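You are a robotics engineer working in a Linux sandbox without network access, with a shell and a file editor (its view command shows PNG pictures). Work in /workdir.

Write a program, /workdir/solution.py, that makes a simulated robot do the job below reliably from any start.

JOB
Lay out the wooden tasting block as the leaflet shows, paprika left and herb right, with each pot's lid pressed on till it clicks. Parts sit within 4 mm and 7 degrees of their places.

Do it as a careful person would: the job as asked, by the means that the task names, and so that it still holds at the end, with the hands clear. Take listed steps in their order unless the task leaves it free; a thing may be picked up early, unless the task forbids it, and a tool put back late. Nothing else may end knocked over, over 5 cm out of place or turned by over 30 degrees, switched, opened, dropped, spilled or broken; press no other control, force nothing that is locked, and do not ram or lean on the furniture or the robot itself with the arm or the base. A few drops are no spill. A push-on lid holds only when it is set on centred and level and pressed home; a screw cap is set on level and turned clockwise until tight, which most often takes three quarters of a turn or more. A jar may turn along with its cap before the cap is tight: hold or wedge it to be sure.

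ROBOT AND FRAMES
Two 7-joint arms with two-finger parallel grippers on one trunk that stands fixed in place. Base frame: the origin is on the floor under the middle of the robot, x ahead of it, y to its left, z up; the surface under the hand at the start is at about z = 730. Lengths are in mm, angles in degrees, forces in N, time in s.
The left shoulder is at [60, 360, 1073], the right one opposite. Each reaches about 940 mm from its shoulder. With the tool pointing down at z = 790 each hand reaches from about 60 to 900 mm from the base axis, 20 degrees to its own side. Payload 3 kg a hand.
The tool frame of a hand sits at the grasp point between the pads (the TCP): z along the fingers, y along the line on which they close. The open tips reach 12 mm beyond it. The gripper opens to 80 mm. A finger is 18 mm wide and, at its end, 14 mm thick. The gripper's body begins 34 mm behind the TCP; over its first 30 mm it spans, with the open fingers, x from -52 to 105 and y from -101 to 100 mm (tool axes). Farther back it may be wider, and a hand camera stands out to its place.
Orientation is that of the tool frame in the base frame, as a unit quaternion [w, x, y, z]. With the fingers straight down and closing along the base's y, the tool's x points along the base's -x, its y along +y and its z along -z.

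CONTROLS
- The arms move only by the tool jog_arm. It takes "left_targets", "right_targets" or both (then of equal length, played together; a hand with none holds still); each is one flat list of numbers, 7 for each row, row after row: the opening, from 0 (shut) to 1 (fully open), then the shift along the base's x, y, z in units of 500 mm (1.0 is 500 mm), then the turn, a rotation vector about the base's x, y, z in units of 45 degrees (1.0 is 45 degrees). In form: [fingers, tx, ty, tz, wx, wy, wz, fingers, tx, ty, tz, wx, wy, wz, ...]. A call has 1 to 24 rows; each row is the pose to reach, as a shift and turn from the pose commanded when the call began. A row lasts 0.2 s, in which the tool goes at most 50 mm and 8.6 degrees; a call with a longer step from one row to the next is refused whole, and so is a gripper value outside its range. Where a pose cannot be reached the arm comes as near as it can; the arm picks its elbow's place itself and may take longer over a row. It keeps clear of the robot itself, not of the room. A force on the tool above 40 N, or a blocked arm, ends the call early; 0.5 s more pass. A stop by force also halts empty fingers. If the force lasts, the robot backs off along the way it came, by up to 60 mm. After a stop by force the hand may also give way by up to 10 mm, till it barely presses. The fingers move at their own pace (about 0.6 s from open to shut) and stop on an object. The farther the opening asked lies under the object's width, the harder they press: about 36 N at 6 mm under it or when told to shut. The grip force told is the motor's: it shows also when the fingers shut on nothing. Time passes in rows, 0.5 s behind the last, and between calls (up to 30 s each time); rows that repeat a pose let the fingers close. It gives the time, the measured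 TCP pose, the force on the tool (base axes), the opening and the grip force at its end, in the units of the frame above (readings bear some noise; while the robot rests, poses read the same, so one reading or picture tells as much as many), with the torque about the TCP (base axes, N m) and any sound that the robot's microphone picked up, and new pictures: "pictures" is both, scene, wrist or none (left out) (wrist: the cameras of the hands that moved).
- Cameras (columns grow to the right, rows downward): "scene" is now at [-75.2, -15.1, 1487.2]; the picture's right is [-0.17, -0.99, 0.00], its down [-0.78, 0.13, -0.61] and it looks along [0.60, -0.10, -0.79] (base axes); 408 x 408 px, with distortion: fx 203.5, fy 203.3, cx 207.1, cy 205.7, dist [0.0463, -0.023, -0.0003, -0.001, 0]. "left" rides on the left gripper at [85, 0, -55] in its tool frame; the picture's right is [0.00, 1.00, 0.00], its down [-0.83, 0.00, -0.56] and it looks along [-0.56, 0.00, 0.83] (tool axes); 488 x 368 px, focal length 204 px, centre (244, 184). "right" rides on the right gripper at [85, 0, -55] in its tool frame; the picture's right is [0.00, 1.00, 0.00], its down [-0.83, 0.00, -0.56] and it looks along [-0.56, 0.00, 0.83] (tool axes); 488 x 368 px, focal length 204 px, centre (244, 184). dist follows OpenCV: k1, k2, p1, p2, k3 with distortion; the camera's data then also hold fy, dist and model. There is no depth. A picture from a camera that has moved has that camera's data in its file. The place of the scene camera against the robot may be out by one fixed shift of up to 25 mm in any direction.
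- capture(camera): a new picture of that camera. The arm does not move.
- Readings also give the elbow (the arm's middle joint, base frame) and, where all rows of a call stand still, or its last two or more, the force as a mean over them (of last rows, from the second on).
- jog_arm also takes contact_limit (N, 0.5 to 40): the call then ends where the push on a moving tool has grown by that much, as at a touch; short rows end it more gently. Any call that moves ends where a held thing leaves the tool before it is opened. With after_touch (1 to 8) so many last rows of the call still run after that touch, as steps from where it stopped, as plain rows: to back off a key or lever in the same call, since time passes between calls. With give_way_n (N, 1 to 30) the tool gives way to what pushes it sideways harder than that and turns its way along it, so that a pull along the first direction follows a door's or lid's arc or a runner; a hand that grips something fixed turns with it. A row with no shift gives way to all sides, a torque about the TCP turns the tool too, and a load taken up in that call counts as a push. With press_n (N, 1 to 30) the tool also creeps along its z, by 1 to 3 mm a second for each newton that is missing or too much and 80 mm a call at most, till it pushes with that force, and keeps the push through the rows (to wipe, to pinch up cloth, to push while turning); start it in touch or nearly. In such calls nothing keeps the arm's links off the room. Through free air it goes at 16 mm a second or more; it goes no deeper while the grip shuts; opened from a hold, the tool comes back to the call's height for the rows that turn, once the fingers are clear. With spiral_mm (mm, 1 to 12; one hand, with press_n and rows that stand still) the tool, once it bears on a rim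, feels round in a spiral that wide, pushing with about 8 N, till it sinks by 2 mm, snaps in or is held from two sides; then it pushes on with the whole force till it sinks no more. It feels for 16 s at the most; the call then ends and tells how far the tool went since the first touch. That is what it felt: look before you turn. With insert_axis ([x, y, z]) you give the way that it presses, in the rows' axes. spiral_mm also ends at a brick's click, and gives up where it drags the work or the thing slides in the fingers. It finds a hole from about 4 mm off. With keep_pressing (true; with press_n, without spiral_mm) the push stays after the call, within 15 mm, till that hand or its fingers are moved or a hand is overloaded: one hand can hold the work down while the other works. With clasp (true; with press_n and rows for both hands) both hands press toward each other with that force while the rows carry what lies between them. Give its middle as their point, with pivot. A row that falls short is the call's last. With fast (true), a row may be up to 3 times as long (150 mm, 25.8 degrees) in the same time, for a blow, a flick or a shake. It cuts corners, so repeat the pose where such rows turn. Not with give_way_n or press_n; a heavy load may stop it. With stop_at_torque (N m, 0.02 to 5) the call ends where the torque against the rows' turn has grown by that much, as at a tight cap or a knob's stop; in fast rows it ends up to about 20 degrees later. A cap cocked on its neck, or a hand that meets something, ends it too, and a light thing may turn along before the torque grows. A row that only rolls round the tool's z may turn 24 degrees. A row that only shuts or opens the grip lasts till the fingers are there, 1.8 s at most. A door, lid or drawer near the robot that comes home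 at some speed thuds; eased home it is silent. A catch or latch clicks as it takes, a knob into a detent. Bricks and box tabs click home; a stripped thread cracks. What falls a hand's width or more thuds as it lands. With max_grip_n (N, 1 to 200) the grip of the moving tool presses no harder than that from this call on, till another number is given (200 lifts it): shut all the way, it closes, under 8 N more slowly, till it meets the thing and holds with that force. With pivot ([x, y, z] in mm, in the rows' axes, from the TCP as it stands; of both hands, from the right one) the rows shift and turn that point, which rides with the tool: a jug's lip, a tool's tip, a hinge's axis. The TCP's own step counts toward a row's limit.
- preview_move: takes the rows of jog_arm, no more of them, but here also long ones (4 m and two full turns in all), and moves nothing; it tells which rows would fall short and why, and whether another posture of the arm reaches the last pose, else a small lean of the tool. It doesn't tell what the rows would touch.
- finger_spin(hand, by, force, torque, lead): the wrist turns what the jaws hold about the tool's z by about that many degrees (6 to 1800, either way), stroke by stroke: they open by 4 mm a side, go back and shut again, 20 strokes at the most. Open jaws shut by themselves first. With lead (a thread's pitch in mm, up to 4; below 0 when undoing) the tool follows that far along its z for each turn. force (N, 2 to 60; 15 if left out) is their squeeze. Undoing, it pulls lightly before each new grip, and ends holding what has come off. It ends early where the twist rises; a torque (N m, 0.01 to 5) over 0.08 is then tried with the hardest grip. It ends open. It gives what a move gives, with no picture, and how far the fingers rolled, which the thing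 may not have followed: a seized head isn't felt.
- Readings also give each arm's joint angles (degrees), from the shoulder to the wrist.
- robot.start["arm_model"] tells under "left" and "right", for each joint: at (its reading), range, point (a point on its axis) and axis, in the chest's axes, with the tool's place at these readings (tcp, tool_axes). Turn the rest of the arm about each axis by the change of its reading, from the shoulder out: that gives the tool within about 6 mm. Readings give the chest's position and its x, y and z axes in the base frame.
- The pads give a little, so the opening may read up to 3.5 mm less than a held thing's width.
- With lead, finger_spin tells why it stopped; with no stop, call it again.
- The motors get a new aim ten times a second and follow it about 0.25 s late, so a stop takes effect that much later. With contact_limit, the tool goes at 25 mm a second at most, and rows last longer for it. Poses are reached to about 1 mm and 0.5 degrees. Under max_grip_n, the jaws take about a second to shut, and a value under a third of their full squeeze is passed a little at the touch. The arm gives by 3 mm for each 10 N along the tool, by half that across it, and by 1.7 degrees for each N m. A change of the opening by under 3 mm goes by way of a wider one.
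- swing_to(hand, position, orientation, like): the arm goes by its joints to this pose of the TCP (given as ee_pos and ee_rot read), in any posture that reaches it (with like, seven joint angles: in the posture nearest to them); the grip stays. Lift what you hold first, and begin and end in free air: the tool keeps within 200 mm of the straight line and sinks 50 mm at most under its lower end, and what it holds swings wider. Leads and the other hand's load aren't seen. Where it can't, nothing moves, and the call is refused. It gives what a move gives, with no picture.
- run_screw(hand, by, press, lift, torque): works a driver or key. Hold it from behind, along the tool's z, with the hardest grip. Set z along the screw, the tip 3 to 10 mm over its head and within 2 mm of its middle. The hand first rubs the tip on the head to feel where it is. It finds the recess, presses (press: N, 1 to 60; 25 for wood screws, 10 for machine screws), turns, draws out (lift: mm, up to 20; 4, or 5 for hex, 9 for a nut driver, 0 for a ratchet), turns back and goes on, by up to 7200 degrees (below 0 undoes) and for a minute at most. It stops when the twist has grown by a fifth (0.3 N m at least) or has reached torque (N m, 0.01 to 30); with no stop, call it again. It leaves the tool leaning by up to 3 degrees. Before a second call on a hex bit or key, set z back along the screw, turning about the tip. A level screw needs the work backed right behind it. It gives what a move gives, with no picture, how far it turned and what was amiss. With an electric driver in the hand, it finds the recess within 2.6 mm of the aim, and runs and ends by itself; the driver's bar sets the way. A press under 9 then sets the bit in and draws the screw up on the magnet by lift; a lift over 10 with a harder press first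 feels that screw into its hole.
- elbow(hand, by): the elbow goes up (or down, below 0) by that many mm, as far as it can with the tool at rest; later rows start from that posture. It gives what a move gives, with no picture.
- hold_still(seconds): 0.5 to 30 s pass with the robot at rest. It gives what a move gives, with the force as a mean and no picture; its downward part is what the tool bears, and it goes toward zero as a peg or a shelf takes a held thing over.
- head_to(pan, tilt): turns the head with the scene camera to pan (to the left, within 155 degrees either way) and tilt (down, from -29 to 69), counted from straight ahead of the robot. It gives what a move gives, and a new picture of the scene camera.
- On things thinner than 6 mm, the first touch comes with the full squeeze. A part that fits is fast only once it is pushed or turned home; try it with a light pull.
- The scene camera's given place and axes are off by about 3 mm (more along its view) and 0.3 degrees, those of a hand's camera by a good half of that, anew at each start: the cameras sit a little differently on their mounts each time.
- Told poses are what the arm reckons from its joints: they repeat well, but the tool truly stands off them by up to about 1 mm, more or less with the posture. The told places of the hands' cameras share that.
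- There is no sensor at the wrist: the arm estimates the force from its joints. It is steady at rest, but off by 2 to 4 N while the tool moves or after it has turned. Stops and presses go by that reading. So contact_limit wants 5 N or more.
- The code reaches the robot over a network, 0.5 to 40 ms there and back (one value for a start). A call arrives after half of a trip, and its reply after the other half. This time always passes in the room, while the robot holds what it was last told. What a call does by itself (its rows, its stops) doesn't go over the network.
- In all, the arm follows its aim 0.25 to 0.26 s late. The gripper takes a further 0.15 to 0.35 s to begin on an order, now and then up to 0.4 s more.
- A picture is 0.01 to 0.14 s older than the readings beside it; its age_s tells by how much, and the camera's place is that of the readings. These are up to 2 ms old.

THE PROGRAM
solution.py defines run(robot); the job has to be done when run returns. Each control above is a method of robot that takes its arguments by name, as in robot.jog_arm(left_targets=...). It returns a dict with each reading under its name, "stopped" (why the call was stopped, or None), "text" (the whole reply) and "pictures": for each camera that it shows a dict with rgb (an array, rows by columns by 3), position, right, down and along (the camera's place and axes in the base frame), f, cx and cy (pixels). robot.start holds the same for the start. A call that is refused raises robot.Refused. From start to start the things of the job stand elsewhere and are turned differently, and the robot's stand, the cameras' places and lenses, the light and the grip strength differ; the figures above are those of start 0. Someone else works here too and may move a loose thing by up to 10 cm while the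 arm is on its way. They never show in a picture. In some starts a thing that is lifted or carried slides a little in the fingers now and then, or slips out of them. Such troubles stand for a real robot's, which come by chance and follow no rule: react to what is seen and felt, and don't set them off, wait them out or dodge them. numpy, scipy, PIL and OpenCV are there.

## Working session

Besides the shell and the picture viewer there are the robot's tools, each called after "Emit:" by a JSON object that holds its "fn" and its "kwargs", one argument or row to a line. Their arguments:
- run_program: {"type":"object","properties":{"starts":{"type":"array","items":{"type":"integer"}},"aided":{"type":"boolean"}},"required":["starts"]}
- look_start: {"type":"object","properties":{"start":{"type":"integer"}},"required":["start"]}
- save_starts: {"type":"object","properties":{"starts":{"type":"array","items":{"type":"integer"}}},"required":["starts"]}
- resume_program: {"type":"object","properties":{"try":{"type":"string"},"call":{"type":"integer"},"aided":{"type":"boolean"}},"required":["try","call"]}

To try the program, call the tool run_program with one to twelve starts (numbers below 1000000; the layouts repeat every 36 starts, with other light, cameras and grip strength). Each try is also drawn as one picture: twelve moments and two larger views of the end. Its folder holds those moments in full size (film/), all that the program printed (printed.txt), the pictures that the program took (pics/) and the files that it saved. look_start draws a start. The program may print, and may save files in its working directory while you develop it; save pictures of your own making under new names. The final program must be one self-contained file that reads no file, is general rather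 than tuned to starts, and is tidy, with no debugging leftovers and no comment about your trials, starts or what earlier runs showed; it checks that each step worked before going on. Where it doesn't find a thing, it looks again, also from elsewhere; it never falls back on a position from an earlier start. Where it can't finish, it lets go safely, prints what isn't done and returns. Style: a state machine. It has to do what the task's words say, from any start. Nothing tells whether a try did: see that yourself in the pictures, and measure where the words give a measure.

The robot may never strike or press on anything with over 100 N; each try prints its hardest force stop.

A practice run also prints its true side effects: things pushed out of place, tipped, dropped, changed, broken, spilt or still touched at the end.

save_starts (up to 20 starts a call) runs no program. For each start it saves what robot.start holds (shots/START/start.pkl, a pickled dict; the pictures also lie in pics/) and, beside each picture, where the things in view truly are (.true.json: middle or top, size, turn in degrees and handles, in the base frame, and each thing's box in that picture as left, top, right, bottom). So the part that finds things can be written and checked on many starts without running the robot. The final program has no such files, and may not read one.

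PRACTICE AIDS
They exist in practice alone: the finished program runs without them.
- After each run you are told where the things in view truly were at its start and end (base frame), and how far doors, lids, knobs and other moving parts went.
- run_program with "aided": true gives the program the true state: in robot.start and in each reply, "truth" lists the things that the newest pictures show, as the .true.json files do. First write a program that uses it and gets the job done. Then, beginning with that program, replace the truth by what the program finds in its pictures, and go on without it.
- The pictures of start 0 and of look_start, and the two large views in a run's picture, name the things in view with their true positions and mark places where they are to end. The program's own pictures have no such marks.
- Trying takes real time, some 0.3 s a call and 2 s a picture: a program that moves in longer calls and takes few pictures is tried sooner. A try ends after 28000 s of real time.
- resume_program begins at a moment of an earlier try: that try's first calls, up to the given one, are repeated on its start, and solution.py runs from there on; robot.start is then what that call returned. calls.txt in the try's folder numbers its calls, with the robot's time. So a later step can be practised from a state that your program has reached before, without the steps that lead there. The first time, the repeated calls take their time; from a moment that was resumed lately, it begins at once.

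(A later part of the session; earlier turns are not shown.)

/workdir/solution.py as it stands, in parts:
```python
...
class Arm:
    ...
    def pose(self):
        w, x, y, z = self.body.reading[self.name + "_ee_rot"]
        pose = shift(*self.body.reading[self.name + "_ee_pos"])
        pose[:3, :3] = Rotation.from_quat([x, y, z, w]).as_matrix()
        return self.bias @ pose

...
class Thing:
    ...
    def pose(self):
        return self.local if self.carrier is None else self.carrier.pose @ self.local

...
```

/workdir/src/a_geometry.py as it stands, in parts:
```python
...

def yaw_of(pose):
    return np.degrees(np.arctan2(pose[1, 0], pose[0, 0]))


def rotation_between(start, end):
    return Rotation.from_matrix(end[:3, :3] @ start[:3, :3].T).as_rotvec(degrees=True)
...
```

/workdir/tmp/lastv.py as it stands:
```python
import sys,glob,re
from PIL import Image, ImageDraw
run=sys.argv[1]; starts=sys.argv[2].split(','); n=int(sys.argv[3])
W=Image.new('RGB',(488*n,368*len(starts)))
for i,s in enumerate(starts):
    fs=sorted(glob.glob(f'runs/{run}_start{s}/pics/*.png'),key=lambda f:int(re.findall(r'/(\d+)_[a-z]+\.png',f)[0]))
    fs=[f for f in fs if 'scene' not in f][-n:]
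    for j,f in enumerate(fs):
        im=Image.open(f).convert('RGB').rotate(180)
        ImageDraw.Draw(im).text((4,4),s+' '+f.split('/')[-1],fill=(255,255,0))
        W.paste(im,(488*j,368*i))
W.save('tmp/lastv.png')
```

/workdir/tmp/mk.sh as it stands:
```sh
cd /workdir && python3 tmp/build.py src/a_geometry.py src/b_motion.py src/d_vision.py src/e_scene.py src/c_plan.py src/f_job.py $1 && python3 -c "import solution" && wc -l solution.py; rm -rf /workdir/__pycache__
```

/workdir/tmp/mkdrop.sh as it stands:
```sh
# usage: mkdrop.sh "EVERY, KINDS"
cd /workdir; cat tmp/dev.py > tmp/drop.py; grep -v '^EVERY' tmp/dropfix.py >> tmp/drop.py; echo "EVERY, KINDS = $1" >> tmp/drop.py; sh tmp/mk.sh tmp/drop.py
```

```bash
cd /workdir; python3 - <<'E'
p='src/a_geometry.py'; s=open(p).read()
d='''def yaw_of(pose):
    return np.degrees(np.arctan2(pose[1, 0], pose[0, 0]))


'''
assert s.count(d)==1
open(p,'w').write(s.replace(d,''))
p='tmp/dev.py'; s=open(p).read()
open(p,'w').write('\n\n'+d+s.lstrip('\n'))
E
sh tmp/mk.sh; diff solution.py tmp/final_v1.py; cp solution.py tmp/final_v2.py
python3 - <<'E'
import ast,re
src=open('/workdir/solution.py').read(); t=ast.parse(src)
names=[n.name for n in ast.walk(t) if isinstance(n,(ast.FunctionDef,ast.ClassDef))]
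names+=[x.id for n in t.body if isinstance(n,ast.Assign) for tg in n.targets for x in ast.walk(tg) if isinstance(x,ast.Name)]
print([n for n in names if len(re.findall(r'\b'+n+r'\b',src,flags=re.I))<2])
print(re.findall(r'open\(|truth|pickle|\.json|imwrite',src))
E
ls runs | sed 's/.*start//' | sort -n | uniq | tr '\n' ' '; echo; ls shots | sort -n | tr '\n' ' '
```

```text
2073 solution.py
76a77,80
> def yaw_of(pose):
>     return np.degrees(np.arctan2(pose[1, 0], pose[0, 0]))
> 
> 
['__post_init__', '__add__', '__getitem__', '__str__']
[]
0 1 2 3 4 6 7 8 15 19 20 22 37 38 39 40 41 42 43 44 45 49 50 53 54 55 59 60 61 65 71 216 217 218 219 220 221 222 223 224 225 226 227 228 229 230 231 232 233 234 235 236 237 238 239 240 241 242 243 244 245 246 247 248 249 250 251 252 253 254 255 256 257 258 259 260 261 262 263 264 265 266 267 268 269 270 271 272 273 274 275 276 277 278 279 280 281 282 283 284 285 286 287 288 289 290 291 292 293 294 295 296 297 298 299 300 301 302 313 314 317 
0 1 2 3 4 5 6 7 8 9 10 11 12 13 14 15 16 17 18 19 20 21 22 23 24 25 26 27 28 29 30 31 32 33 34 35 55 65 100 101 102 103 104 105 106 107 108 109 110 111 112 113 114 115 116 117 118 119 120 121 122 123 124 125 126 127 128 129 130 131 132 133 134 135 136 137 
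```

Emit:
{"fn": "run_program", "kwargs": {
  "starts": [303,304,305,306,307,308,309,310,311,312,315,316]
}}

```text
start 303: the program ran to its end; ended at 652 s after 451 calls; force stops 0; side effects: none; picture: runs/044_start303/film.png
truly, at the start (base frame, mm): tasting block middle [705.0, -96.0, 752.0], turned -92.0 degrees; paprika cracker middle [659.0, -288.0, 777.0], turned -91.0 degrees; paprika cracker middle [669.0, 184.0, 777.0], turned -91.0 degrees; paprika cracker middle [658.0, -344.0, 777.0], turned -91.0 degrees; paprika dip pot middle [748.0, 95.0, 759.0], turned -56.0 degrees; tasting spoon middle [649.0, 78.0, 785.0], turned -91.0 degrees; paprika sign middle [675.0, -389.0, 776.0], turned -91.0 degrees; herb cracker middle [670.0, 212.0, 777.0], turned -91.0 degrees; herb cracker middle [658.0, -316.0, 777.0], turned -91.0 degrees; herb cracker middle [669.0, 156.0, 777.0], turned -91.0 degrees; herb dip pot middle [835.0, -219.0, 759.0], turned -31.0 degrees; tasting spoon middle [638.0, -422.0, 785.0], turned -91.0 degrees; herb sign middle [686.0, 110.0, 776.0], turned -91.0 degrees; orange pot lid middle [748.0, -399.0, 746.0], turned -133.0 degrees; green pot lid middle [888.0, 169.0, 746.0], turned 96.0 degrees; slotted holder middle [657.0, -355.0, 750.0], turned -91.0 degrees
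truly, at the end (base frame, mm): tasting block middle [705.0, -96.0, 752.0], turned -92.0 degrees; paprika cracker middle [741.0, -75.0, 779.0], turned -92.0 degrees; paprika cracker middle [743.0, -24.0, 779.0], turned -92.0 degrees; paprika cracker middle [742.0, -50.0, 779.0], turned -92.0 degrees; paprika dip pot middle [668.0, -49.0, 765.0], turned 79.0 degrees; tasting spoon middle [671.0, 9.0, 787.0], turned -92.0 degrees; paprika sign middle [745.0, 10.0, 778.0], turned -92.0 degrees; herb cracker middle [738.0, -171.0, 779.0], turned -92.0 degrees; herb cracker middle [743.0, -119.0, 783.0], turned -92.0 degrees; herb cracker middle [738.0, -146.0, 779.0], turned -92.0 degrees; herb dip pot middle [666.0, -141.0, 765.0], turned 9.0 degrees; tasting spoon middle [664.0, -199.0, 787.0], turned -92.0 degrees; herb sign middle [737.0, -206.0, 778.0], turned -92.0 degrees; orange pot lid middle [668.0, -49.0, 783.0], turned -116.0 degrees; green pot lid middle [666.0, -141.0, 783.0], turned 84.0 degrees; slotted holder middle [658.0, -355.0, 750.0], turned -91.0 degrees
CARRY: the right arm was stopped: stopped (right hand): the held thing left the tool; the commanded pose is now the measured one
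Done: every part is in its place, and both lids clicked.

start 304: the program ran to its end; ended at 619 s after 433 calls; force stops 0; side effects: none; picture: runs/044_start304/film.png
truly, at the start (base frame, mm): tasting block middle [660.0, -223.0, 752.0], turned -35.0 degrees; paprika cracker middle [665.0, -397.0, 777.0], turned -91.0 degrees; paprika cracker middle [671.0, 75.0, 777.0], turned -91.0 degrees; paprika cracker middle [664.0, -453.0, 777.0], turned -91.0 degrees; paprika dip pot middle [834.0, -6.0, 759.0], turned -38.0 degrees; tasting spoon middle [652.0, -30.0, 785.0], turned -91.0 degrees; paprika sign middle [681.0, -498.0, 776.0], turned -91.0 degrees; herb cracker middle [672.0, 103.0, 777.0], turned -91.0 degrees; herb cracker middle [664.0, -425.0, 777.0], turned -91.0 degrees; herb cracker middle [671.0, 47.0, 777.0], turned -91.0 degrees; herb dip pot middle [861.0, -344.0, 759.0], turned -14.0 degrees; tasting spoon middle [645.0, -530.0, 785.0], turned -91.0 degrees; herb sign middle [688.0, 2.0, 776.0], turned -91.0 degrees; orange pot lid middle [868.0, -550.0, 746.0], turned -15.0 degrees; green pot lid middle [823.0, 115.0, 746.0], turned -157.0 degrees; slotted holder middle [671.0, 36.0, 750.0], turned -91.0 degrees
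truly, at the end (base frame, mm): tasting block middle [660.0, -223.0, 752.0], turned -35.0 degrees; paprika cracker middle [662.0, -182.0, 779.0], turned -35.0 degrees; paprika cracker middle [619.0, -152.0, 779.0], turned -35.0 degrees; paprika cracker middle [641.0, -166.0, 779.0], turned -35.0 degrees; paprika dip pot middle [602.0, -228.0, 765.0], turned -34.0 degrees; tasting spoon middle [724.0, -314.0, 787.0], turned -35.0 degrees; paprika sign middle [593.0, -133.0, 778.0], turned -35.0 degrees; herb cracker middle [699.0, -208.0, 779.0], turned -35.0 degrees; herb cracker middle [720.0, -222.0, 779.0], turned -35.0 degrees; herb cracker middle [741.0, -237.0, 779.0], turned -35.0 degrees; herb dip pot middle [675.0, -280.0, 765.0], turned 38.0 degrees; tasting spoon middle [553.0, -194.0, 787.0], turned -35.0 degrees; herb sign middle [769.0, -256.0, 778.0], turned -35.0 degrees; orange pot lid middle [602.0, -228.0, 783.0], turned 12.0 degrees; green pot lid middle [675.0, -280.0, 783.0], turned -159.0 degrees; slotted holder middle [664.0, -463.0, 750.0], turned -91.0 degrees
Done: every part is in its place, and both lids clicked.

start 305: the program ran to its end; ended at 725 s after 505 calls; force stops 0; side effects: none; picture: runs/044_start305/film.png
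truly, at the start (base frame, mm): tasting block middle [723.0, -134.0, 752.0], turned 83.0 degrees; paprika cracker middle [619.0, -307.0, 777.0], turned -90.0 degrees; paprika cracker middle [621.0, 165.0, 777.0], turned -90.0 degrees; paprika cracker middle [619.0, -363.0, 777.0], turned -90.0 degrees; paprika dip pot middle [779.0, 76.0, 759.0], turned -46.0 degrees; tasting spoon middle [603.0, 60.0, 785.0], turned -90.0 degrees; paprika sign middle [637.0, -408.0, 776.0], turned -90.0 degrees; herb cracker middle [621.0, 193.0, 777.0], turned -90.0 degrees; herb cracker middle [619.0, -335.0, 777.0], turned -90.0 degrees; herb cracker middle [621.0, 137.0, 777.0], turned -90.0 degrees; herb dip pot middle [748.0, -393.0, 759.0], turned 28.0 degrees; tasting spoon middle [601.0, -440.0, 785.0], turned -90.0 degrees; herb sign middle [639.0, 92.0, 776.0], turned -90.0 degrees; orange pot lid middle [829.0, -440.0, 746.0], turned 30.0 degrees; green pot lid middle [798.0, 160.0, 746.0], turned -32.0 degrees; slotted holder middle [621.0, 126.0, 750.0], turned -90.0 degrees
truly, at the end (base frame, mm): tasting block middle [723.0, -134.0, 752.0], turned 83.0 degrees; paprika cracker middle [684.0, -151.0, 779.0], turned 83.0 degrees; paprika cracker middle [678.0, -203.0, 779.0], turned 83.0 degrees; paprika cracker middle [681.0, -177.0, 779.0], turned 83.0 degrees; paprika dip pot middle [754.0, -182.0, 765.0], turned 72.0 degrees; tasting spoon middle [775.0, -36.0, 787.0], turned 83.0 degrees; paprika sign middle [674.0, -237.0, 778.0], turned 83.0 degrees; herb cracker middle [690.0, -107.0, 779.0], turned 83.0 degrees; herb cracker middle [693.0, -81.0, 779.0], turned 83.0 degrees; tasting spoon middle [747.0, -242.0, 787.0], turned 83.0 degrees; herb sign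 middle [703.0, -22.0, 778.0], turned 83.0 degrees; orange pot lid middle [754.0, -182.0, 783.0], turned 35.0 degrees; green pot lid middle [766.0, -93.0, 783.0], turned -71.0 degrees; slotted holder middle [619.0, -373.0, 750.0], turned -90.0 degrees; red cloth middle [690.0, -614.0, 735.0], its own corners [[825.0, -543.0, 731.0], [818.0, -689.0, 731.0], [567.0, -714.0, 731.0], [560.0, -578.0, 731.0]], 56% lying open; cream cloth middle [707.0, 400.0, 739.0], its own corners [[584.0, 305.0, 731.0], [591.0, 456.0, 731.0], [829.0, 501.0, 731.0], [828.0, 340.0, 731.0]], 43% lying open
Done: every part is in its place, and both lids clicked.

start 306: the program ran to its end; ended at 649 s after 456 calls; force stops 0; side effects: none; picture: runs/044_start306/film.png
truly, at the start (base frame, mm): tasting block middle [657.0, -39.0, 752.0], turned 178.0 degrees; paprika cracker middle [614.0, -286.0, 777.0], turned -90.0 degrees; paprika cracker middle [617.0, 186.0, 777.0], turned -90.0 degrees; paprika cracker middle [614.0, -342.0, 777.0], turned -90.0 degrees; paprika dip pot middle [835.0, 160.0, 759.0], turned 50.0 degrees; tasting spoon middle [598.0, 80.0, 785.0], turned -90.0 degrees; paprika sign middle [632.0, -387.0, 776.0], turned -90.0 degrees; herb cracker middle [617.0, 214.0, 777.0], turned -90.0 degrees; herb cracker middle [614.0, -314.0, 777.0], turned -90.0 degrees; herb cracker middle [616.0, 158.0, 777.0], turned -90.0 degrees; herb dip pot middle [770.0, -188.0, 759.0], turned -132.0 degrees; tasting spoon middle [595.0, -420.0, 785.0], turned -90.0 degrees; herb sign middle [634.0, 113.0, 776.0], turned -90.0 degrees; orange pot lid middle [757.0, -385.0, 746.0], turned -108.0 degrees; green pot lid middle [742.0, 186.0, 746.0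], turned -90.0 degrees; slotted holder middle [616.0, 147.0, 750.0], turned -90.0 degrees
truly, at the end (base frame, mm): tasting block middle [657.0, -39.0, 752.0], turned 178.0 degrees; paprika cracker middle [730.0, -77.0, 779.0], turned 178.0 degrees; paprika cracker middle [678.0, -75.0, 779.0], turned 177.0 degrees; paprika cracker middle [704.0, -76.0, 779.0], turned 177.0 degrees; paprika dip pot middle [705.0, -2.0, 765.0], turned -25.0 degrees; tasting spoon middle [762.0, -5.0, 787.0], turned 177.0 degrees; paprika sign middle [763.0, -78.0, 778.0], turned 177.0 degrees; herb cracker middle [637.0, -72.0, 779.0], turned 178.0 degrees; herb cracker middle [582.0, -71.0, 779.0], turned 177.0 degrees; herb cracker middle [609.0, -71.0, 779.0], turned 178.0 degrees; herb dip pot middle [614.0, 2.0, 765.0], turned -7.0 degrees; herb sign middle [547.0, -70.0, 778.0], turned 177.0 degrees; orange pot lid middle [705.0, -2.0, 783.0], turned -32.0 degrees; green pot lid middle [614.0, 2.0, 783.0], turned 176.0 degrees; slotted holder middle [614.0, -353.0, 750.0], turned -90.0 degrees; red cloth middle [690.0, -614.0, 735.0], its own corners [[825.0, -543.0, 731.0], [818.0, -689.0, 731.0], [567.0, -714.0, 731.0], [560.0, -578.0, 731.0]], 56% lying open
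CARRY: the left arm was stopped: stopped (left hand): the held thing left the tool; the commanded pose is now the measured one
GRASP: the fingers did not get round the paprika cracker
Done: every part is in its place, and both lids clicked.

start 307: the program ran to its end; ended at 564 s after 404 calls; force stops 0; side effects: none; picture: runs/044_start307/film.png
truly, at the start (base frame, mm): tasting block middle [645.0, -212.0, 752.0], turned -112.0 degrees; paprika cracker middle [675.0, -393.0, 777.0], turned -90.0 degrees; paprika cracker middle [675.0, 79.0, 777.0], turned -90.0 degrees; paprika cracker middle [675.0, -449.0, 777.0], turned -90.0 degrees; paprika dip pot middle [812.0, -111.0, 759.0], turned 8.0 degrees; tasting spoon middle [657.0, -27.0, 785.0], turned -90.0 degrees; paprika sign middle [693.0, -494.0, 776.0], turned -90.0 degrees; herb cracker middle [675.0, 107.0, 777.0], turned -90.0 degrees; herb cracker middle [675.0, -421.0, 777.0], turned -90.0 degrees; herb cracker middle [675.0, 51.0, 777.0], turned -90.0 degrees; herb dip pot middle [833.0, -417.0, 759.0], turned 59.0 degrees; tasting spoon middle [657.0, -527.0, 785.0], turned -90.0 degrees; herb sign middle [693.0, 6.0, 776.0], turned -90.0 degrees; orange pot lid middle [791.0, -553.0, 746.0], turned 7.0 degrees; green pot lid middle [841.0, 65.0, 746.0], turned 150.0 degrees; slotted holder middle [675.0, 40.0, 750.0], turned -90.0 degrees
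truly, at the end (base frame, mm): tasting block middle [645.0, -212.0, 752.0], turned -113.0 degrees; paprika cracker middle [685.0, -205.0, 779.0], turned -112.0 degrees; paprika cracker middle [706.0, -158.0, 779.0], turned -112.0 degrees; paprika cracker middle [695.0, -182.0, 779.0], turned -113.0 degrees; paprika dip pot middle [627.0, -157.0, 765.0], turned 10.0 degrees; tasting spoon middle [649.0, -101.0, 787.0], turned -112.0 degrees; paprika sign middle [718.0, -126.0, 778.0], turned -112.0 degrees; herb cracker middle [668.0, -246.0, 779.0], turned -113.0 degrees; herb cracker middle [657.0, -270.0, 779.0], turned -113.0 degrees; herb cracker middle [649.0, -295.0, 779.0], turned -113.0 degrees; herb dip pot middle [593.0, -238.0, 765.0], turned -135.0 degrees; tasting spoon middle [570.0, -293.0, 787.0], turned -113.0 degrees; herb sign middle [635.0, -326.0, 778.0], turned -113.0 degrees; orange pot lid middle [627.0, -157.0, 783.0], turned -3.0 degrees; green pot lid middle [593.0, -238.0, 783.0], turned 138.0 degrees; slotted holder middle [675.0, -460.0, 750.0], turned -90.0 degrees
Done: every part is in its place, and both lids clicked.

start 308: the program ran to its end; ended at 935 s after 639 calls; force stops 0; side effects: none; picture: runs/044_start308/film.png
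truly, at the start (base frame, mm): tasting block middle [666.0, -93.0, 752.0], turned 174.0 degrees; paprika cracker middle [725.0, -243.0, 777.0], turned -90.0 degrees; paprika cracker middle [725.0, 229.0, 777.0], turned -90.0 degrees; paprika cracker middle [725.0, -299.0, 777.0], turned -90.0 degrees; paprika dip pot middle [811.0, 109.0, 759.0], turned -148.0 degrees; tasting spoon middle [707.0, 123.0, 785.0], turned -90.0 degrees; paprika sign middle [743.0, -344.0, 776.0], turned -90.0 degrees; herb cracker middle [725.0, 257.0, 777.0], turned -90.0 degrees; herb cracker middle [725.0, -271.0, 777.0], turned -90.0 degrees; herb cracker middle [725.0, 201.0, 777.0], turned -90.0 degrees; herb dip pot middle [838.0, -377.0, 759.0], turned 104.0 degrees; tasting spoon middle [707.0, -377.0, 785.0], turned -90.0 degrees; herb sign middle [743.0, 156.0, 776.0], turned -90.0 degrees; orange pot lid middle [940.0, -393.0, 746.0], turned 33.0 degrees; green pot lid middle [822.0, 194.0, 746.0], turned -157.0 degrees; slotted holder middle [725.0, 190.0, 750.0], turned -90.0 degrees
truly, at the end (base frame, mm): tasting block middle [666.0, -93.0, 752.0], turned 174.0 degrees; paprika cracker middle [685.0, -129.0, 779.0], turned 174.0 degrees; paprika cracker middle [736.0, -136.0, 779.0], turned 174.0 degrees; paprika cracker middle [711.0, -133.0, 779.0], turned 174.0 degrees; paprika dip pot middle [714.0, -60.0, 765.0], turned 153.0 degrees; tasting spoon middle [567.0, -45.0, 787.0], turned 174.0 degrees; paprika sign middle [770.0, -140.0, 778.0], turned 174.0 degrees; herb cracker middle [640.0, -126.0, 779.0], turned 174.0 degrees; herb cracker middle [589.0, -119.0, 779.0], turned 174.0 degrees; herb cracker middle [616.0, -123.0, 779.0], turned 174.0 degrees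; herb dip pot middle [626.0, -52.0, 765.0], turned -168.0 degrees; tasting spoon middle [774.0, -66.0, 787.0], turned 174.0 degrees; herb sign middle [555.0, -116.0, 778.0], turned 174.0 degrees; orange pot lid middle [714.0, -60.0, 783.0], turned 11.0 degrees; green pot lid middle [626.0, -52.0, 783.0], turned 134.0 degrees; slotted holder middle [725.0, -310.0, 750.0], turned -90.0 degrees
GRASP: the right hand was stopped: stopped in row 5 (right hand): the held thing left the tool; the commanded pose is now the measured one
Done: every part is in its place, and both lids clicked.

start 309: the program ran to its end; ended at 593 s after 424 calls; force stops 0; side effects: none; picture: runs/044_start309/film.png
truly, at the start (base frame, mm): tasting block middle [655.0, -210.0, 752.0], turned -90.0 degrees; paprika cracker middle [625.0, -393.0, 777.0], turned -90.0 degrees; paprika cracker middle [625.0, 79.0, 777.0], turned -90.0 degrees; paprika cracker middle [625.0, -449.0, 777.0], turned -90.0 degrees; paprika dip pot middle [719.0, 60.0, 759.0], turned -54.0 degrees; tasting spoon middle [607.0, -27.0, 785.0], turned -90.0 degrees; paprika sign middle [643.0, -494.0, 776.0], turned -90.0 degrees; herb cracker middle [625.0, 107.0, 777.0], turned -90.0 degrees; herb cracker middle [625.0, -421.0, 777.0], turned -90.0 degrees; herb cracker middle [625.0, 51.0, 777.0], turned -90.0 degrees; herb dip pot middle [776.0, -341.0, 759.0], turned -165.0 degrees; tasting spoon middle [607.0, -527.0, 785.0], turned -90.0 degrees; herb sign middle [643.0, 6.0, 776.0], turned -90.0 degrees; orange pot lid middle [729.0, -442.0, 746.0], turned -77.0 degrees; green pot lid middle [770.0, 144.0, 746.0], turned -90.0 degrees; slotted holder middle [625.0, 40.0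, 750.0], turned -90.0 degrees
truly, at the end (base frame, mm): tasting block middle [655.0, -210.0, 752.0], turned -90.0 degrees; paprika cracker middle [690.0, -188.0, 779.0], turned -90.0 degrees; paprika cracker middle [690.0, -136.0, 779.0], turned -90.0 degrees; paprika cracker middle [690.0, -162.0, 779.0], turned -90.0 degrees; paprika dip pot middle [618.0, -164.0, 765.0], turned 152.0 degrees; tasting spoon middle [617.0, -106.0, 787.0], turned -90.0 degrees; paprika sign middle [689.0, -102.0, 778.0], turned -90.0 degrees; herb cracker middle [690.0, -232.0, 779.0], turned -90.0 degrees; herb cracker middle [690.0, -258.0, 779.0], turned -90.0 degrees; herb cracker middle [691.0, -284.0, 779.0], turned -90.0 degrees; herb dip pot middle [618.0, -256.0, 765.0], turned -166.0 degrees; tasting spoon middle [617.0, -315.0, 787.0], turned -90.0 degrees; herb sign middle [690.0, -319.0, 778.0], turned -90.0 degrees; orange pot lid middle [618.0, -164.0, 783.0], turned -66.0 degrees; green pot lid middle [618.0, -256.0, 783.0], turned -94.0 degrees; slotted holder middle [625.0, -460.0, 750.0], turned -90.0 degrees
Done: every part is in its place, and both lids clicked.

start 310: the program ran to its end; ended at 833 s after 577 calls; force stops 0; side effects: none; picture: runs/044_start310/film.png
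truly, at the start (base frame, mm): tasting block middle [626.0, -242.0, 752.0], turned 19.0 degrees; paprika cracker middle [675.0, -393.0, 777.0], turned -90.0 degrees; paprika cracker middle [675.0, 79.0, 777.0], turned -90.0 degrees; paprika cracker middle [675.0, -449.0, 777.0], turned -90.0 degrees; paprika dip pot middle [760.0, 21.0, 759.0], turned -157.0 degrees; tasting spoon middle [657.0, -27.0, 785.0], turned -90.0 degrees; paprika sign middle [693.0, -494.0, 776.0], turned -90.0 degrees; herb cracker middle [675.0, 107.0, 777.0], turned -90.0 degrees; herb cracker middle [675.0, -421.0, 777.0], turned -90.0 degrees; herb cracker middle [675.0, 51.0, 777.0], turned -90.0 degrees; herb dip pot middle [859.0, -416.0, 759.0], turned 171.0 degrees; tasting spoon middle [657.0, -527.0, 785.0], turned -90.0 degrees; herb sign middle [693.0, 6.0, 776.0], turned -90.0 degrees; orange pot lid middle [808.0, -556.0, 746.0], turned 26.0 degrees; green pot lid middle [824.0, 102.0, 746.0], turned -132.0 degrees; slotted holder middle [675.0, 40.0, 750.0], turned -90.0 degrees
truly, at the end (base frame, mm): tasting block middle [626.0, -242.0, 752.0], turned 19.0 degrees; paprika cracker middle [594.0, -217.0, 779.0], turned 19.0 degrees; paprika cracker middle [545.0, -234.0, 780.0], turned 19.0 degrees; paprika cracker middle [571.0, -225.0, 779.0], turned 19.0 degrees; paprika dip pot middle [596.0, -293.0, 765.0], turned -68.0 degrees; tasting spoon middle [738.0, -245.0, 787.0], turned 19.0 degrees; paprika sign middle [513.0, -244.0, 778.0], turned 19.0 degrees; herb cracker middle [637.0, -203.0, 779.0], turned 19.0 degrees; herb cracker middle [661.0, -195.0, 779.0], turned 19.0 degrees; herb cracker middle [686.0, -186.0, 779.0], turned 19.0 degrees; herb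 dip pot middle [682.0, -264.0, 765.0], turned 120.0 degrees; tasting spoon middle [540.0, -312.0, 787.0], turned 18.0 degrees; herb sign middle [717.0, -175.0, 778.0], turned 19.0 degrees; orange pot lid middle [596.0, -293.0, 783.0], turned -28.0 degrees; green pot lid middle [682.0, -264.0, 783.0], turned 122.0 degrees; slotted holder middle [675.0, -460.0, 750.0], turned -90.0 degrees
GRASP: the right hand was stopped: stopped in row 7 (right hand): the held thing left the tool; the commanded pose is now the measured one
Done: every part is in its place, and both lids clicked.

start 311: the program ran to its end; ended at 628 s after 435 calls; force stops 0; side effects: none; picture: runs/044_start311/film.png
truly, at the start (base frame, mm): tasting block middle [557.0, -124.0, 752.0], turned -18.0 degrees; paprika cracker middle [573.0, -329.0, 777.0], turned -89.0 degrees; paprika cracker middle [567.0, 143.0, 777.0], turned -89.0 degrees; paprika cracker middle [574.0, -385.0, 777.0], turned -89.0 degrees; paprika dip pot middle [733.0, 86.0, 759.0], turned 73.0 degrees; tasting spoon middle [551.0, 37.0, 785.0], turned -89.0 degrees; paprika sign middle [592.0, -429.0, 776.0], turned -89.0 degrees; herb cracker middle [567.0, 171.0, 777.0], turned -89.0 degrees; herb cracker middle [573.0, -357.0, 777.0], turned -89.0 degrees; herb cracker middle [568.0, 115.0, 777.0], turned -89.0 degrees; herb dip pot middle [755.0, -355.0, 759.0], turned -15.0 degrees; tasting spoon middle [556.0, -463.0, 785.0], turned -89.0 degrees; herb sign middle [586.0, 71.0, 776.0], turned -89.0 degrees; orange pot lid middle [694.0, -497.0, 746.0], turned -163.0 degrees; green pot lid middle [762.0, 188.0, 746.0], turned 83.0 degrees; slotted holder middle [574.0, -396.0,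 750.0], turned -89.0 degrees
truly, at the end (base frame, mm): tasting block middle [557.0, -124.0, 752.0], turned -18.0 degrees; paprika cracker middle [547.0, -86.0, 779.0], turned -18.0 degrees; paprika cracker middle [498.0, -70.0, 779.0], turned -18.0 degrees; paprika cracker middle [523.0, -78.0, 779.0], turned -18.0 degrees; paprika dip pot middle [503.0, -147.0, 765.0], turned -8.0 degrees; tasting spoon middle [446.0, -129.0, 787.0], turned -18.0 degrees; paprika sign middle [465.0, -59.0, 778.0], turned -18.0 degrees; herb cracker middle [589.0, -99.0, 779.0], turned -18.0 degrees; herb cracker middle [614.0, -107.0, 779.0], turned -18.0 degrees; herb cracker middle [639.0, -115.0, 779.0], turned -18.0 degrees; herb dip pot middle [590.0, -175.0, 765.0], turned -99.0 degrees; tasting spoon middle [645.0, -192.0, 787.0], turned -18.0 degrees; herb sign middle [671.0, -124.0, 778.0], turned -18.0 degrees; orange pot lid middle [503.0, -147.0, 783.0], turned -97.0 degrees; green pot lid middle [590.0, -175.0, 783.0], turned 6.0 degrees; slotted holder middle [574.0, -396.0, 750.0], turned -89.0 degrees
GRASP: the left hand was stopped: stopped in row 7 (left hand): the held thing left the tool; the commanded pose is now the measured one
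Done: every part is in its place, and both lids clicked.

start 312: the program ran to its end; ended at 717 s after 522 calls; force stops 0; side effects: none; picture: runs/044_start312/film.png
truly, at the start (base frame, mm): tasting block middle [555.0, -155.0, 752.0], turned 5.0 degrees; paprika cracker middle [625.0, -343.0, 777.0], turned -90.0 degrees; paprika cracker middle [625.0, 129.0, 777.0], turned -90.0 degrees; paprika cracker middle [625.0, -399.0, 777.0], turned -90.0 degrees; paprika dip pot middle [742.0, -60.0, 759.0], turned -64.0 degrees; tasting spoon middle [607.0, 23.0, 785.0], turned -90.0 degrees; paprika sign middle [643.0, -444.0, 776.0], turned -90.0 degrees; herb cracker middle [625.0, 157.0, 777.0], turned -90.0 degrees; herb cracker middle [625.0, -371.0, 777.0], turned -90.0 degrees; herb cracker middle [625.0, 101.0, 777.0], turned -90.0 degrees; herb dip pot middle [715.0, -339.0, 759.0], turned -14.0 degrees; tasting spoon middle [607.0, -477.0, 785.0], turned -90.0 degrees; herb sign middle [643.0, 56.0, 776.0], turned -90.0 degrees; orange pot lid middle [805.0, -389.0, 746.0], turned -152.0 degrees; green pot lid middle [737.0, 79.0, 746.0], turned 85.0 degrees; slotted holder middle [625.0, 90.0, 750.0], turned -90.0 degrees
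truly, at the end (base frame, mm): tasting block middle [556.0, -155.0, 752.0], turned 5.0 degrees; paprika cracker middle [532.0, -121.0, 779.0], turned 5.0 degrees; paprika cracker middle [478.0, -126.0, 779.0], turned 5.0 degrees; paprika cracker middle [504.0, -124.0, 779.0], turned 5.0 degrees; paprika dip pot middle [515.0, -196.0, 765.0], turned -143.0 degrees; tasting spoon middle [453.0, -204.0, 787.0], turned 3.0 degrees; paprika sign middle [445.0, -129.0, 778.0], turned 5.0 degrees; herb cracker middle [576.0, -117.0, 779.0], turned 5.0 degrees; herb cracker middle [598.0, -116.0, 780.0], turned 5.0 degrees; herb cracker middle [629.0, -113.0, 780.0], turned 5.0 degrees; herb dip pot middle [605.0, -188.0, 765.0], turned -90.0 degrees; tasting spoon middle [663.0, -183.0, 787.0], turned 6.0 degrees; herb sign middle [661.0, -110.0, 778.0], turned 5.0 degrees; orange pot lid middle [515.0, -196.0, 783.0], turned -70.0 degrees; green pot lid middle [605.0, -188.0, 783.0], turned 48.0 degrees; slotted holder middle [625.0, -410.0, 750.0], turned -90.0 degrees
Done: every part is in its place, and both lids clicked.

start 315: the program ran to its end; ended at 792 s after 555 calls; force stops 0; side effects: none; picture: runs/044_start315/film.png
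truly, at the start (base frame, mm): tasting block middle [562.0, -197.0, 752.0], turned 35.0 degrees; paprika cracker middle [575.0, -393.0, 777.0], turned -90.0 degrees; paprika cracker middle [575.0, 79.0, 777.0], turned -90.0 degrees; paprika cracker middle [575.0, -449.0, 777.0], turned -90.0 degrees; paprika dip pot middle [792.0, 55.0, 759.0], turned 103.0 degrees; tasting spoon middle [557.0, -27.0, 785.0], turned -90.0 degrees; paprika sign middle [593.0, -494.0, 776.0], turned -90.0 degrees; herb cracker middle [575.0, 107.0, 777.0], turned -90.0 degrees; herb cracker middle [575.0, -421.0, 777.0], turned -90.0 degrees; herb cracker middle [575.0, 51.0, 777.0], turned -90.0 degrees; herb dip pot middle [677.0, -375.0, 759.0], turned -90.0 degrees; tasting spoon middle [557.0, -527.0, 785.0], turned -90.0 degrees; herb sign middle [593.0, 6.0, 776.0], turned -90.0 degrees; orange pot lid middle [772.0, -547.0, 746.0], turned 41.0 degrees; green pot lid middle [676.0, 100.0, 746.0], turned 2.0 degrees; slotted holder middle [575.0, 40.0, 750.0], turned -90.0 degrees
truly, at the end (base frame, mm): tasting block middle [563.0, -197.0, 752.0], turned 35.0 degrees; paprika cracker middle [526.0, -182.0, 779.0], turned 35.0 degrees; paprika cracker middle [484.0, -212.0, 779.0], turned 35.0 degrees; paprika cracker middle [505.0, -197.0, 779.0], turned 35.0 degrees; paprika dip pot middle [549.0, -254.0, 765.0], turned 74.0 degrees; tasting spoon middle [670.0, -168.0, 787.0], turned 35.0 degrees; paprika sign middle [455.0, -231.0, 778.0], turned 35.0 degrees; herb cracker middle [562.0, -156.0, 779.0], turned 35.0 degrees; herb cracker middle [583.0, -141.0, 779.0], turned 35.0 degrees; herb cracker middle [604.0, -126.0, 779.0], turned 35.0 degrees; herb dip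 pot middle [622.0, -200.0, 765.0], turned -134.0 degrees; tasting spoon middle [500.0, -289.0, 787.0], turned 36.0 degrees; orange pot lid middle [549.0, -254.0, 783.0], turned 8.0 degrees; green pot lid middle [622.0, -200.0, 783.0], turned -64.0 degrees; slotted holder middle [575.0, -460.0, 750.0], turned -90.0 degrees; red cloth middle [640.0, -714.0, 735.0], its own corners [[775.0, -643.0, 731.0], [768.0, -789.0, 731.0], [517.0, -814.0, 731.0], [510.0, -678.0, 731.0]], 56% lying open
INSERT: the herb sign did not go in
INSERT: the herb sign did not go in
SET_DOWN: the left hand was stopped: stopped in row 1 (left hand): the held thing left the tool; the commanded pose is now the measured one
SEEK: the left hand cannot look there
Done: every part is in its place, and both lids clicked.

start 316: the program ran to its end; ended at 396 s after 238 calls; force stops 0; side effects: none; picture: runs/044_start316/film.png
truly, at the start (base frame, mm): tasting block middle [603.0, -120.0, 752.0], turned -170.0 degrees; paprika cracker middle [670.0, -345.0, 777.0], turned -90.0 degrees; paprika cracker middle [669.0, 127.0, 777.0], turned -90.0 degrees; paprika cracker middle [670.0, -401.0, 777.0], turned -90.0 degrees; paprika dip pot middle [783.0, 34.0, 759.0], turned -76.0 degrees; tasting spoon middle [651.0, 21.0, 785.0], turned -90.0 degrees; paprika sign middle [688.0, -446.0, 776.0], turned -90.0 degrees; herb cracker middle [669.0, 155.0, 777.0], turned -90.0 degrees; herb cracker middle [670.0, -373.0, 777.0], turned -90.0 degrees; herb cracker middle [669.0, 99.0, 777.0], turned -90.0 degrees; herb dip pot middle [823.0, -333.0, 759.0], turned -77.0 degrees; tasting spoon middle [652.0, -479.0, 785.0], turned -90.0 degrees; herb sign middle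 [687.0, 54.0, 776.0], turned -90.0 degrees; orange pot lid middle [765.0, -509.0, 746.0], turned -46.0 degrees; green pot lid middle [848.0, 114.0, 746.0], turned -71.0 degrees; slotted holder middle [670.0, -412.0, 750.0], turned -90.0 degrees
truly, at the end (base frame, mm): tasting block middle [603.0, -120.0, 752.0], turned -170.0 degrees; paprika cracker middle [670.0, -345.0, 777.0], turned -90.0 degrees; paprika cracker middle [669.0, 127.0, 777.0], turned -90.0 degrees; paprika cracker middle [670.0, -401.0, 777.0], turned -90.0 degrees; paprika dip pot middle [783.0, 34.0, 759.0], turned -76.0 degrees; tasting spoon middle [651.0, 21.0, 785.0], turned -90.0 degrees; paprika sign middle [688.0, -446.0, 776.0], turned -90.0 degrees; herb cracker middle [669.0, 155.0, 777.0], turned -90.0 degrees; herb cracker middle [670.0, -373.0, 777.0], turned -90.0 degrees; herb cracker middle [669.0, 99.0, 777.0], turned -90.0 degrees; herb dip pot middle [823.0, -333.0, 759.0], turned -77.0 degrees; tasting spoon middle [652.0, -479.0, 785.0], turned -90.0 degrees; herb sign middle [687.0, 54.0, 776.0], turned -90.0 degrees; orange pot lid middle [765.0, -509.0, 746.0], turned -46.0 degrees; green pot lid middle [848.0, 114.0, 746.0], turned -71.0 degrees; slotted holder middle [670.0, -412.0, 750.0], turned -90.0 degrees
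Not done: the set was not found complete, so nothing was laid out.
```

```bash
cd /workdir; python3 tmp/lastv.py 044 303,312,315,305 4; ls tmp; ls runs/044_start316/pics | head -80 | tr '\n' ' '
```

```text
aided1.py
an.py
b1.py
build.py
c1.py
c2.py
c_019_start19.pkl
c_019_start3.pkl
c_019_start4.pkl
c_019_start6.pkl
c_019_start7.pkl
c_019_start8.pkl
ca.py
cal0.py
cl.py
col.py
d1.py
d2.py
d3.py
d4.py
d5.py
d6.py
d7.py
d8.py
dev.py
dragfix.py
drop.py
dropfix.py
e1.py
e2.py
e3.py
e4.py
e5.py
ed.py
endv.py
ev.py
f0.py
final_v1.py
final_v2.py
g1.py
g2.py
g3.py
g4.py
g5.py
geo.py
h1.py
ikfit.py
l1.py
l2.py
lastv.png
lastv.py
lib.py
m.py
mk.sh
mkdrop.sh
mounts.pkl
mv.py
nn.sh
o1.txt
o2.txt
off.py
p0.py
p1.py
p2.py
p3.py
p4.py
p5.py
p6.py
p7.py
p8.py
p9.py
probe.py
q1.py
q2.pkl
q2.py
r1.py
r2.py
r3.py
res.py
res1.py
rv.py
s0_left.png
s0_right.png
s1.py
s2.py
s3.py
s4.py
s5.py
s6.py
scenes0.png
scenes1.png
scenes2.png
solution_030.py
sp1.py
sp2.py
sp3.py
sp4.py
sp5.py
sp6.py
sp7.py
spoons.pkl
src_v1
src_v2
src_v3
src_v4
src_v5
src_v6
st.py
st2.py
sv.py
t1.py
t2.py
t3.py
t4.py
t5.py
t6.py
t7.py
t8.py
t9.py
tip.py
truth.py
v.png
v.py
w.png
w1.py
x1.py
x2.py
x3.py
zoom.py
000_left.json 000_left.png 000_right.json 000_right.png 000_scene.json 000_scene.png 021_left.json 021_left.png 030_right.json 030_right.png 034_right.json 034_right.png 038_right.json 038_right.png 041_right.json 041_right.png 045_right.json 045_right.png 055_left.json 055_left.png 059_left.json 059_left.png 062_left.json 062_left.png 066_left.json 066_left.png 069_left.json 069_left.png 077_right.json 077_right.png 080_right.json 080_right.png 084_right.json 084_right.png 087_right.json 087_right.png 091_right.json 091_right.png 100_left.json 100_left.png 103_left.json 103_left.png 106_left.json 106_left.png 110_left.json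 110_left.png 113_left.json 113_left.png 120_right.json 120_right.png 124_right.json 124_right.png 127_right.json 127_right.png 131_right.json 131_right.png 134_right.json 134_right.png 142_left.json 142_left.png 145_left.json 145_left.png 149_left.json 149_left.png 153_left.json 153_left.png 161_right.json 161_right.png 164_right.json 164_right.png 167_right.json 167_right.png 171_right.json 171_right.png 174_right.json 174_right.png 183_left.json 183_left.png 186_left.json 186_left.png 
```

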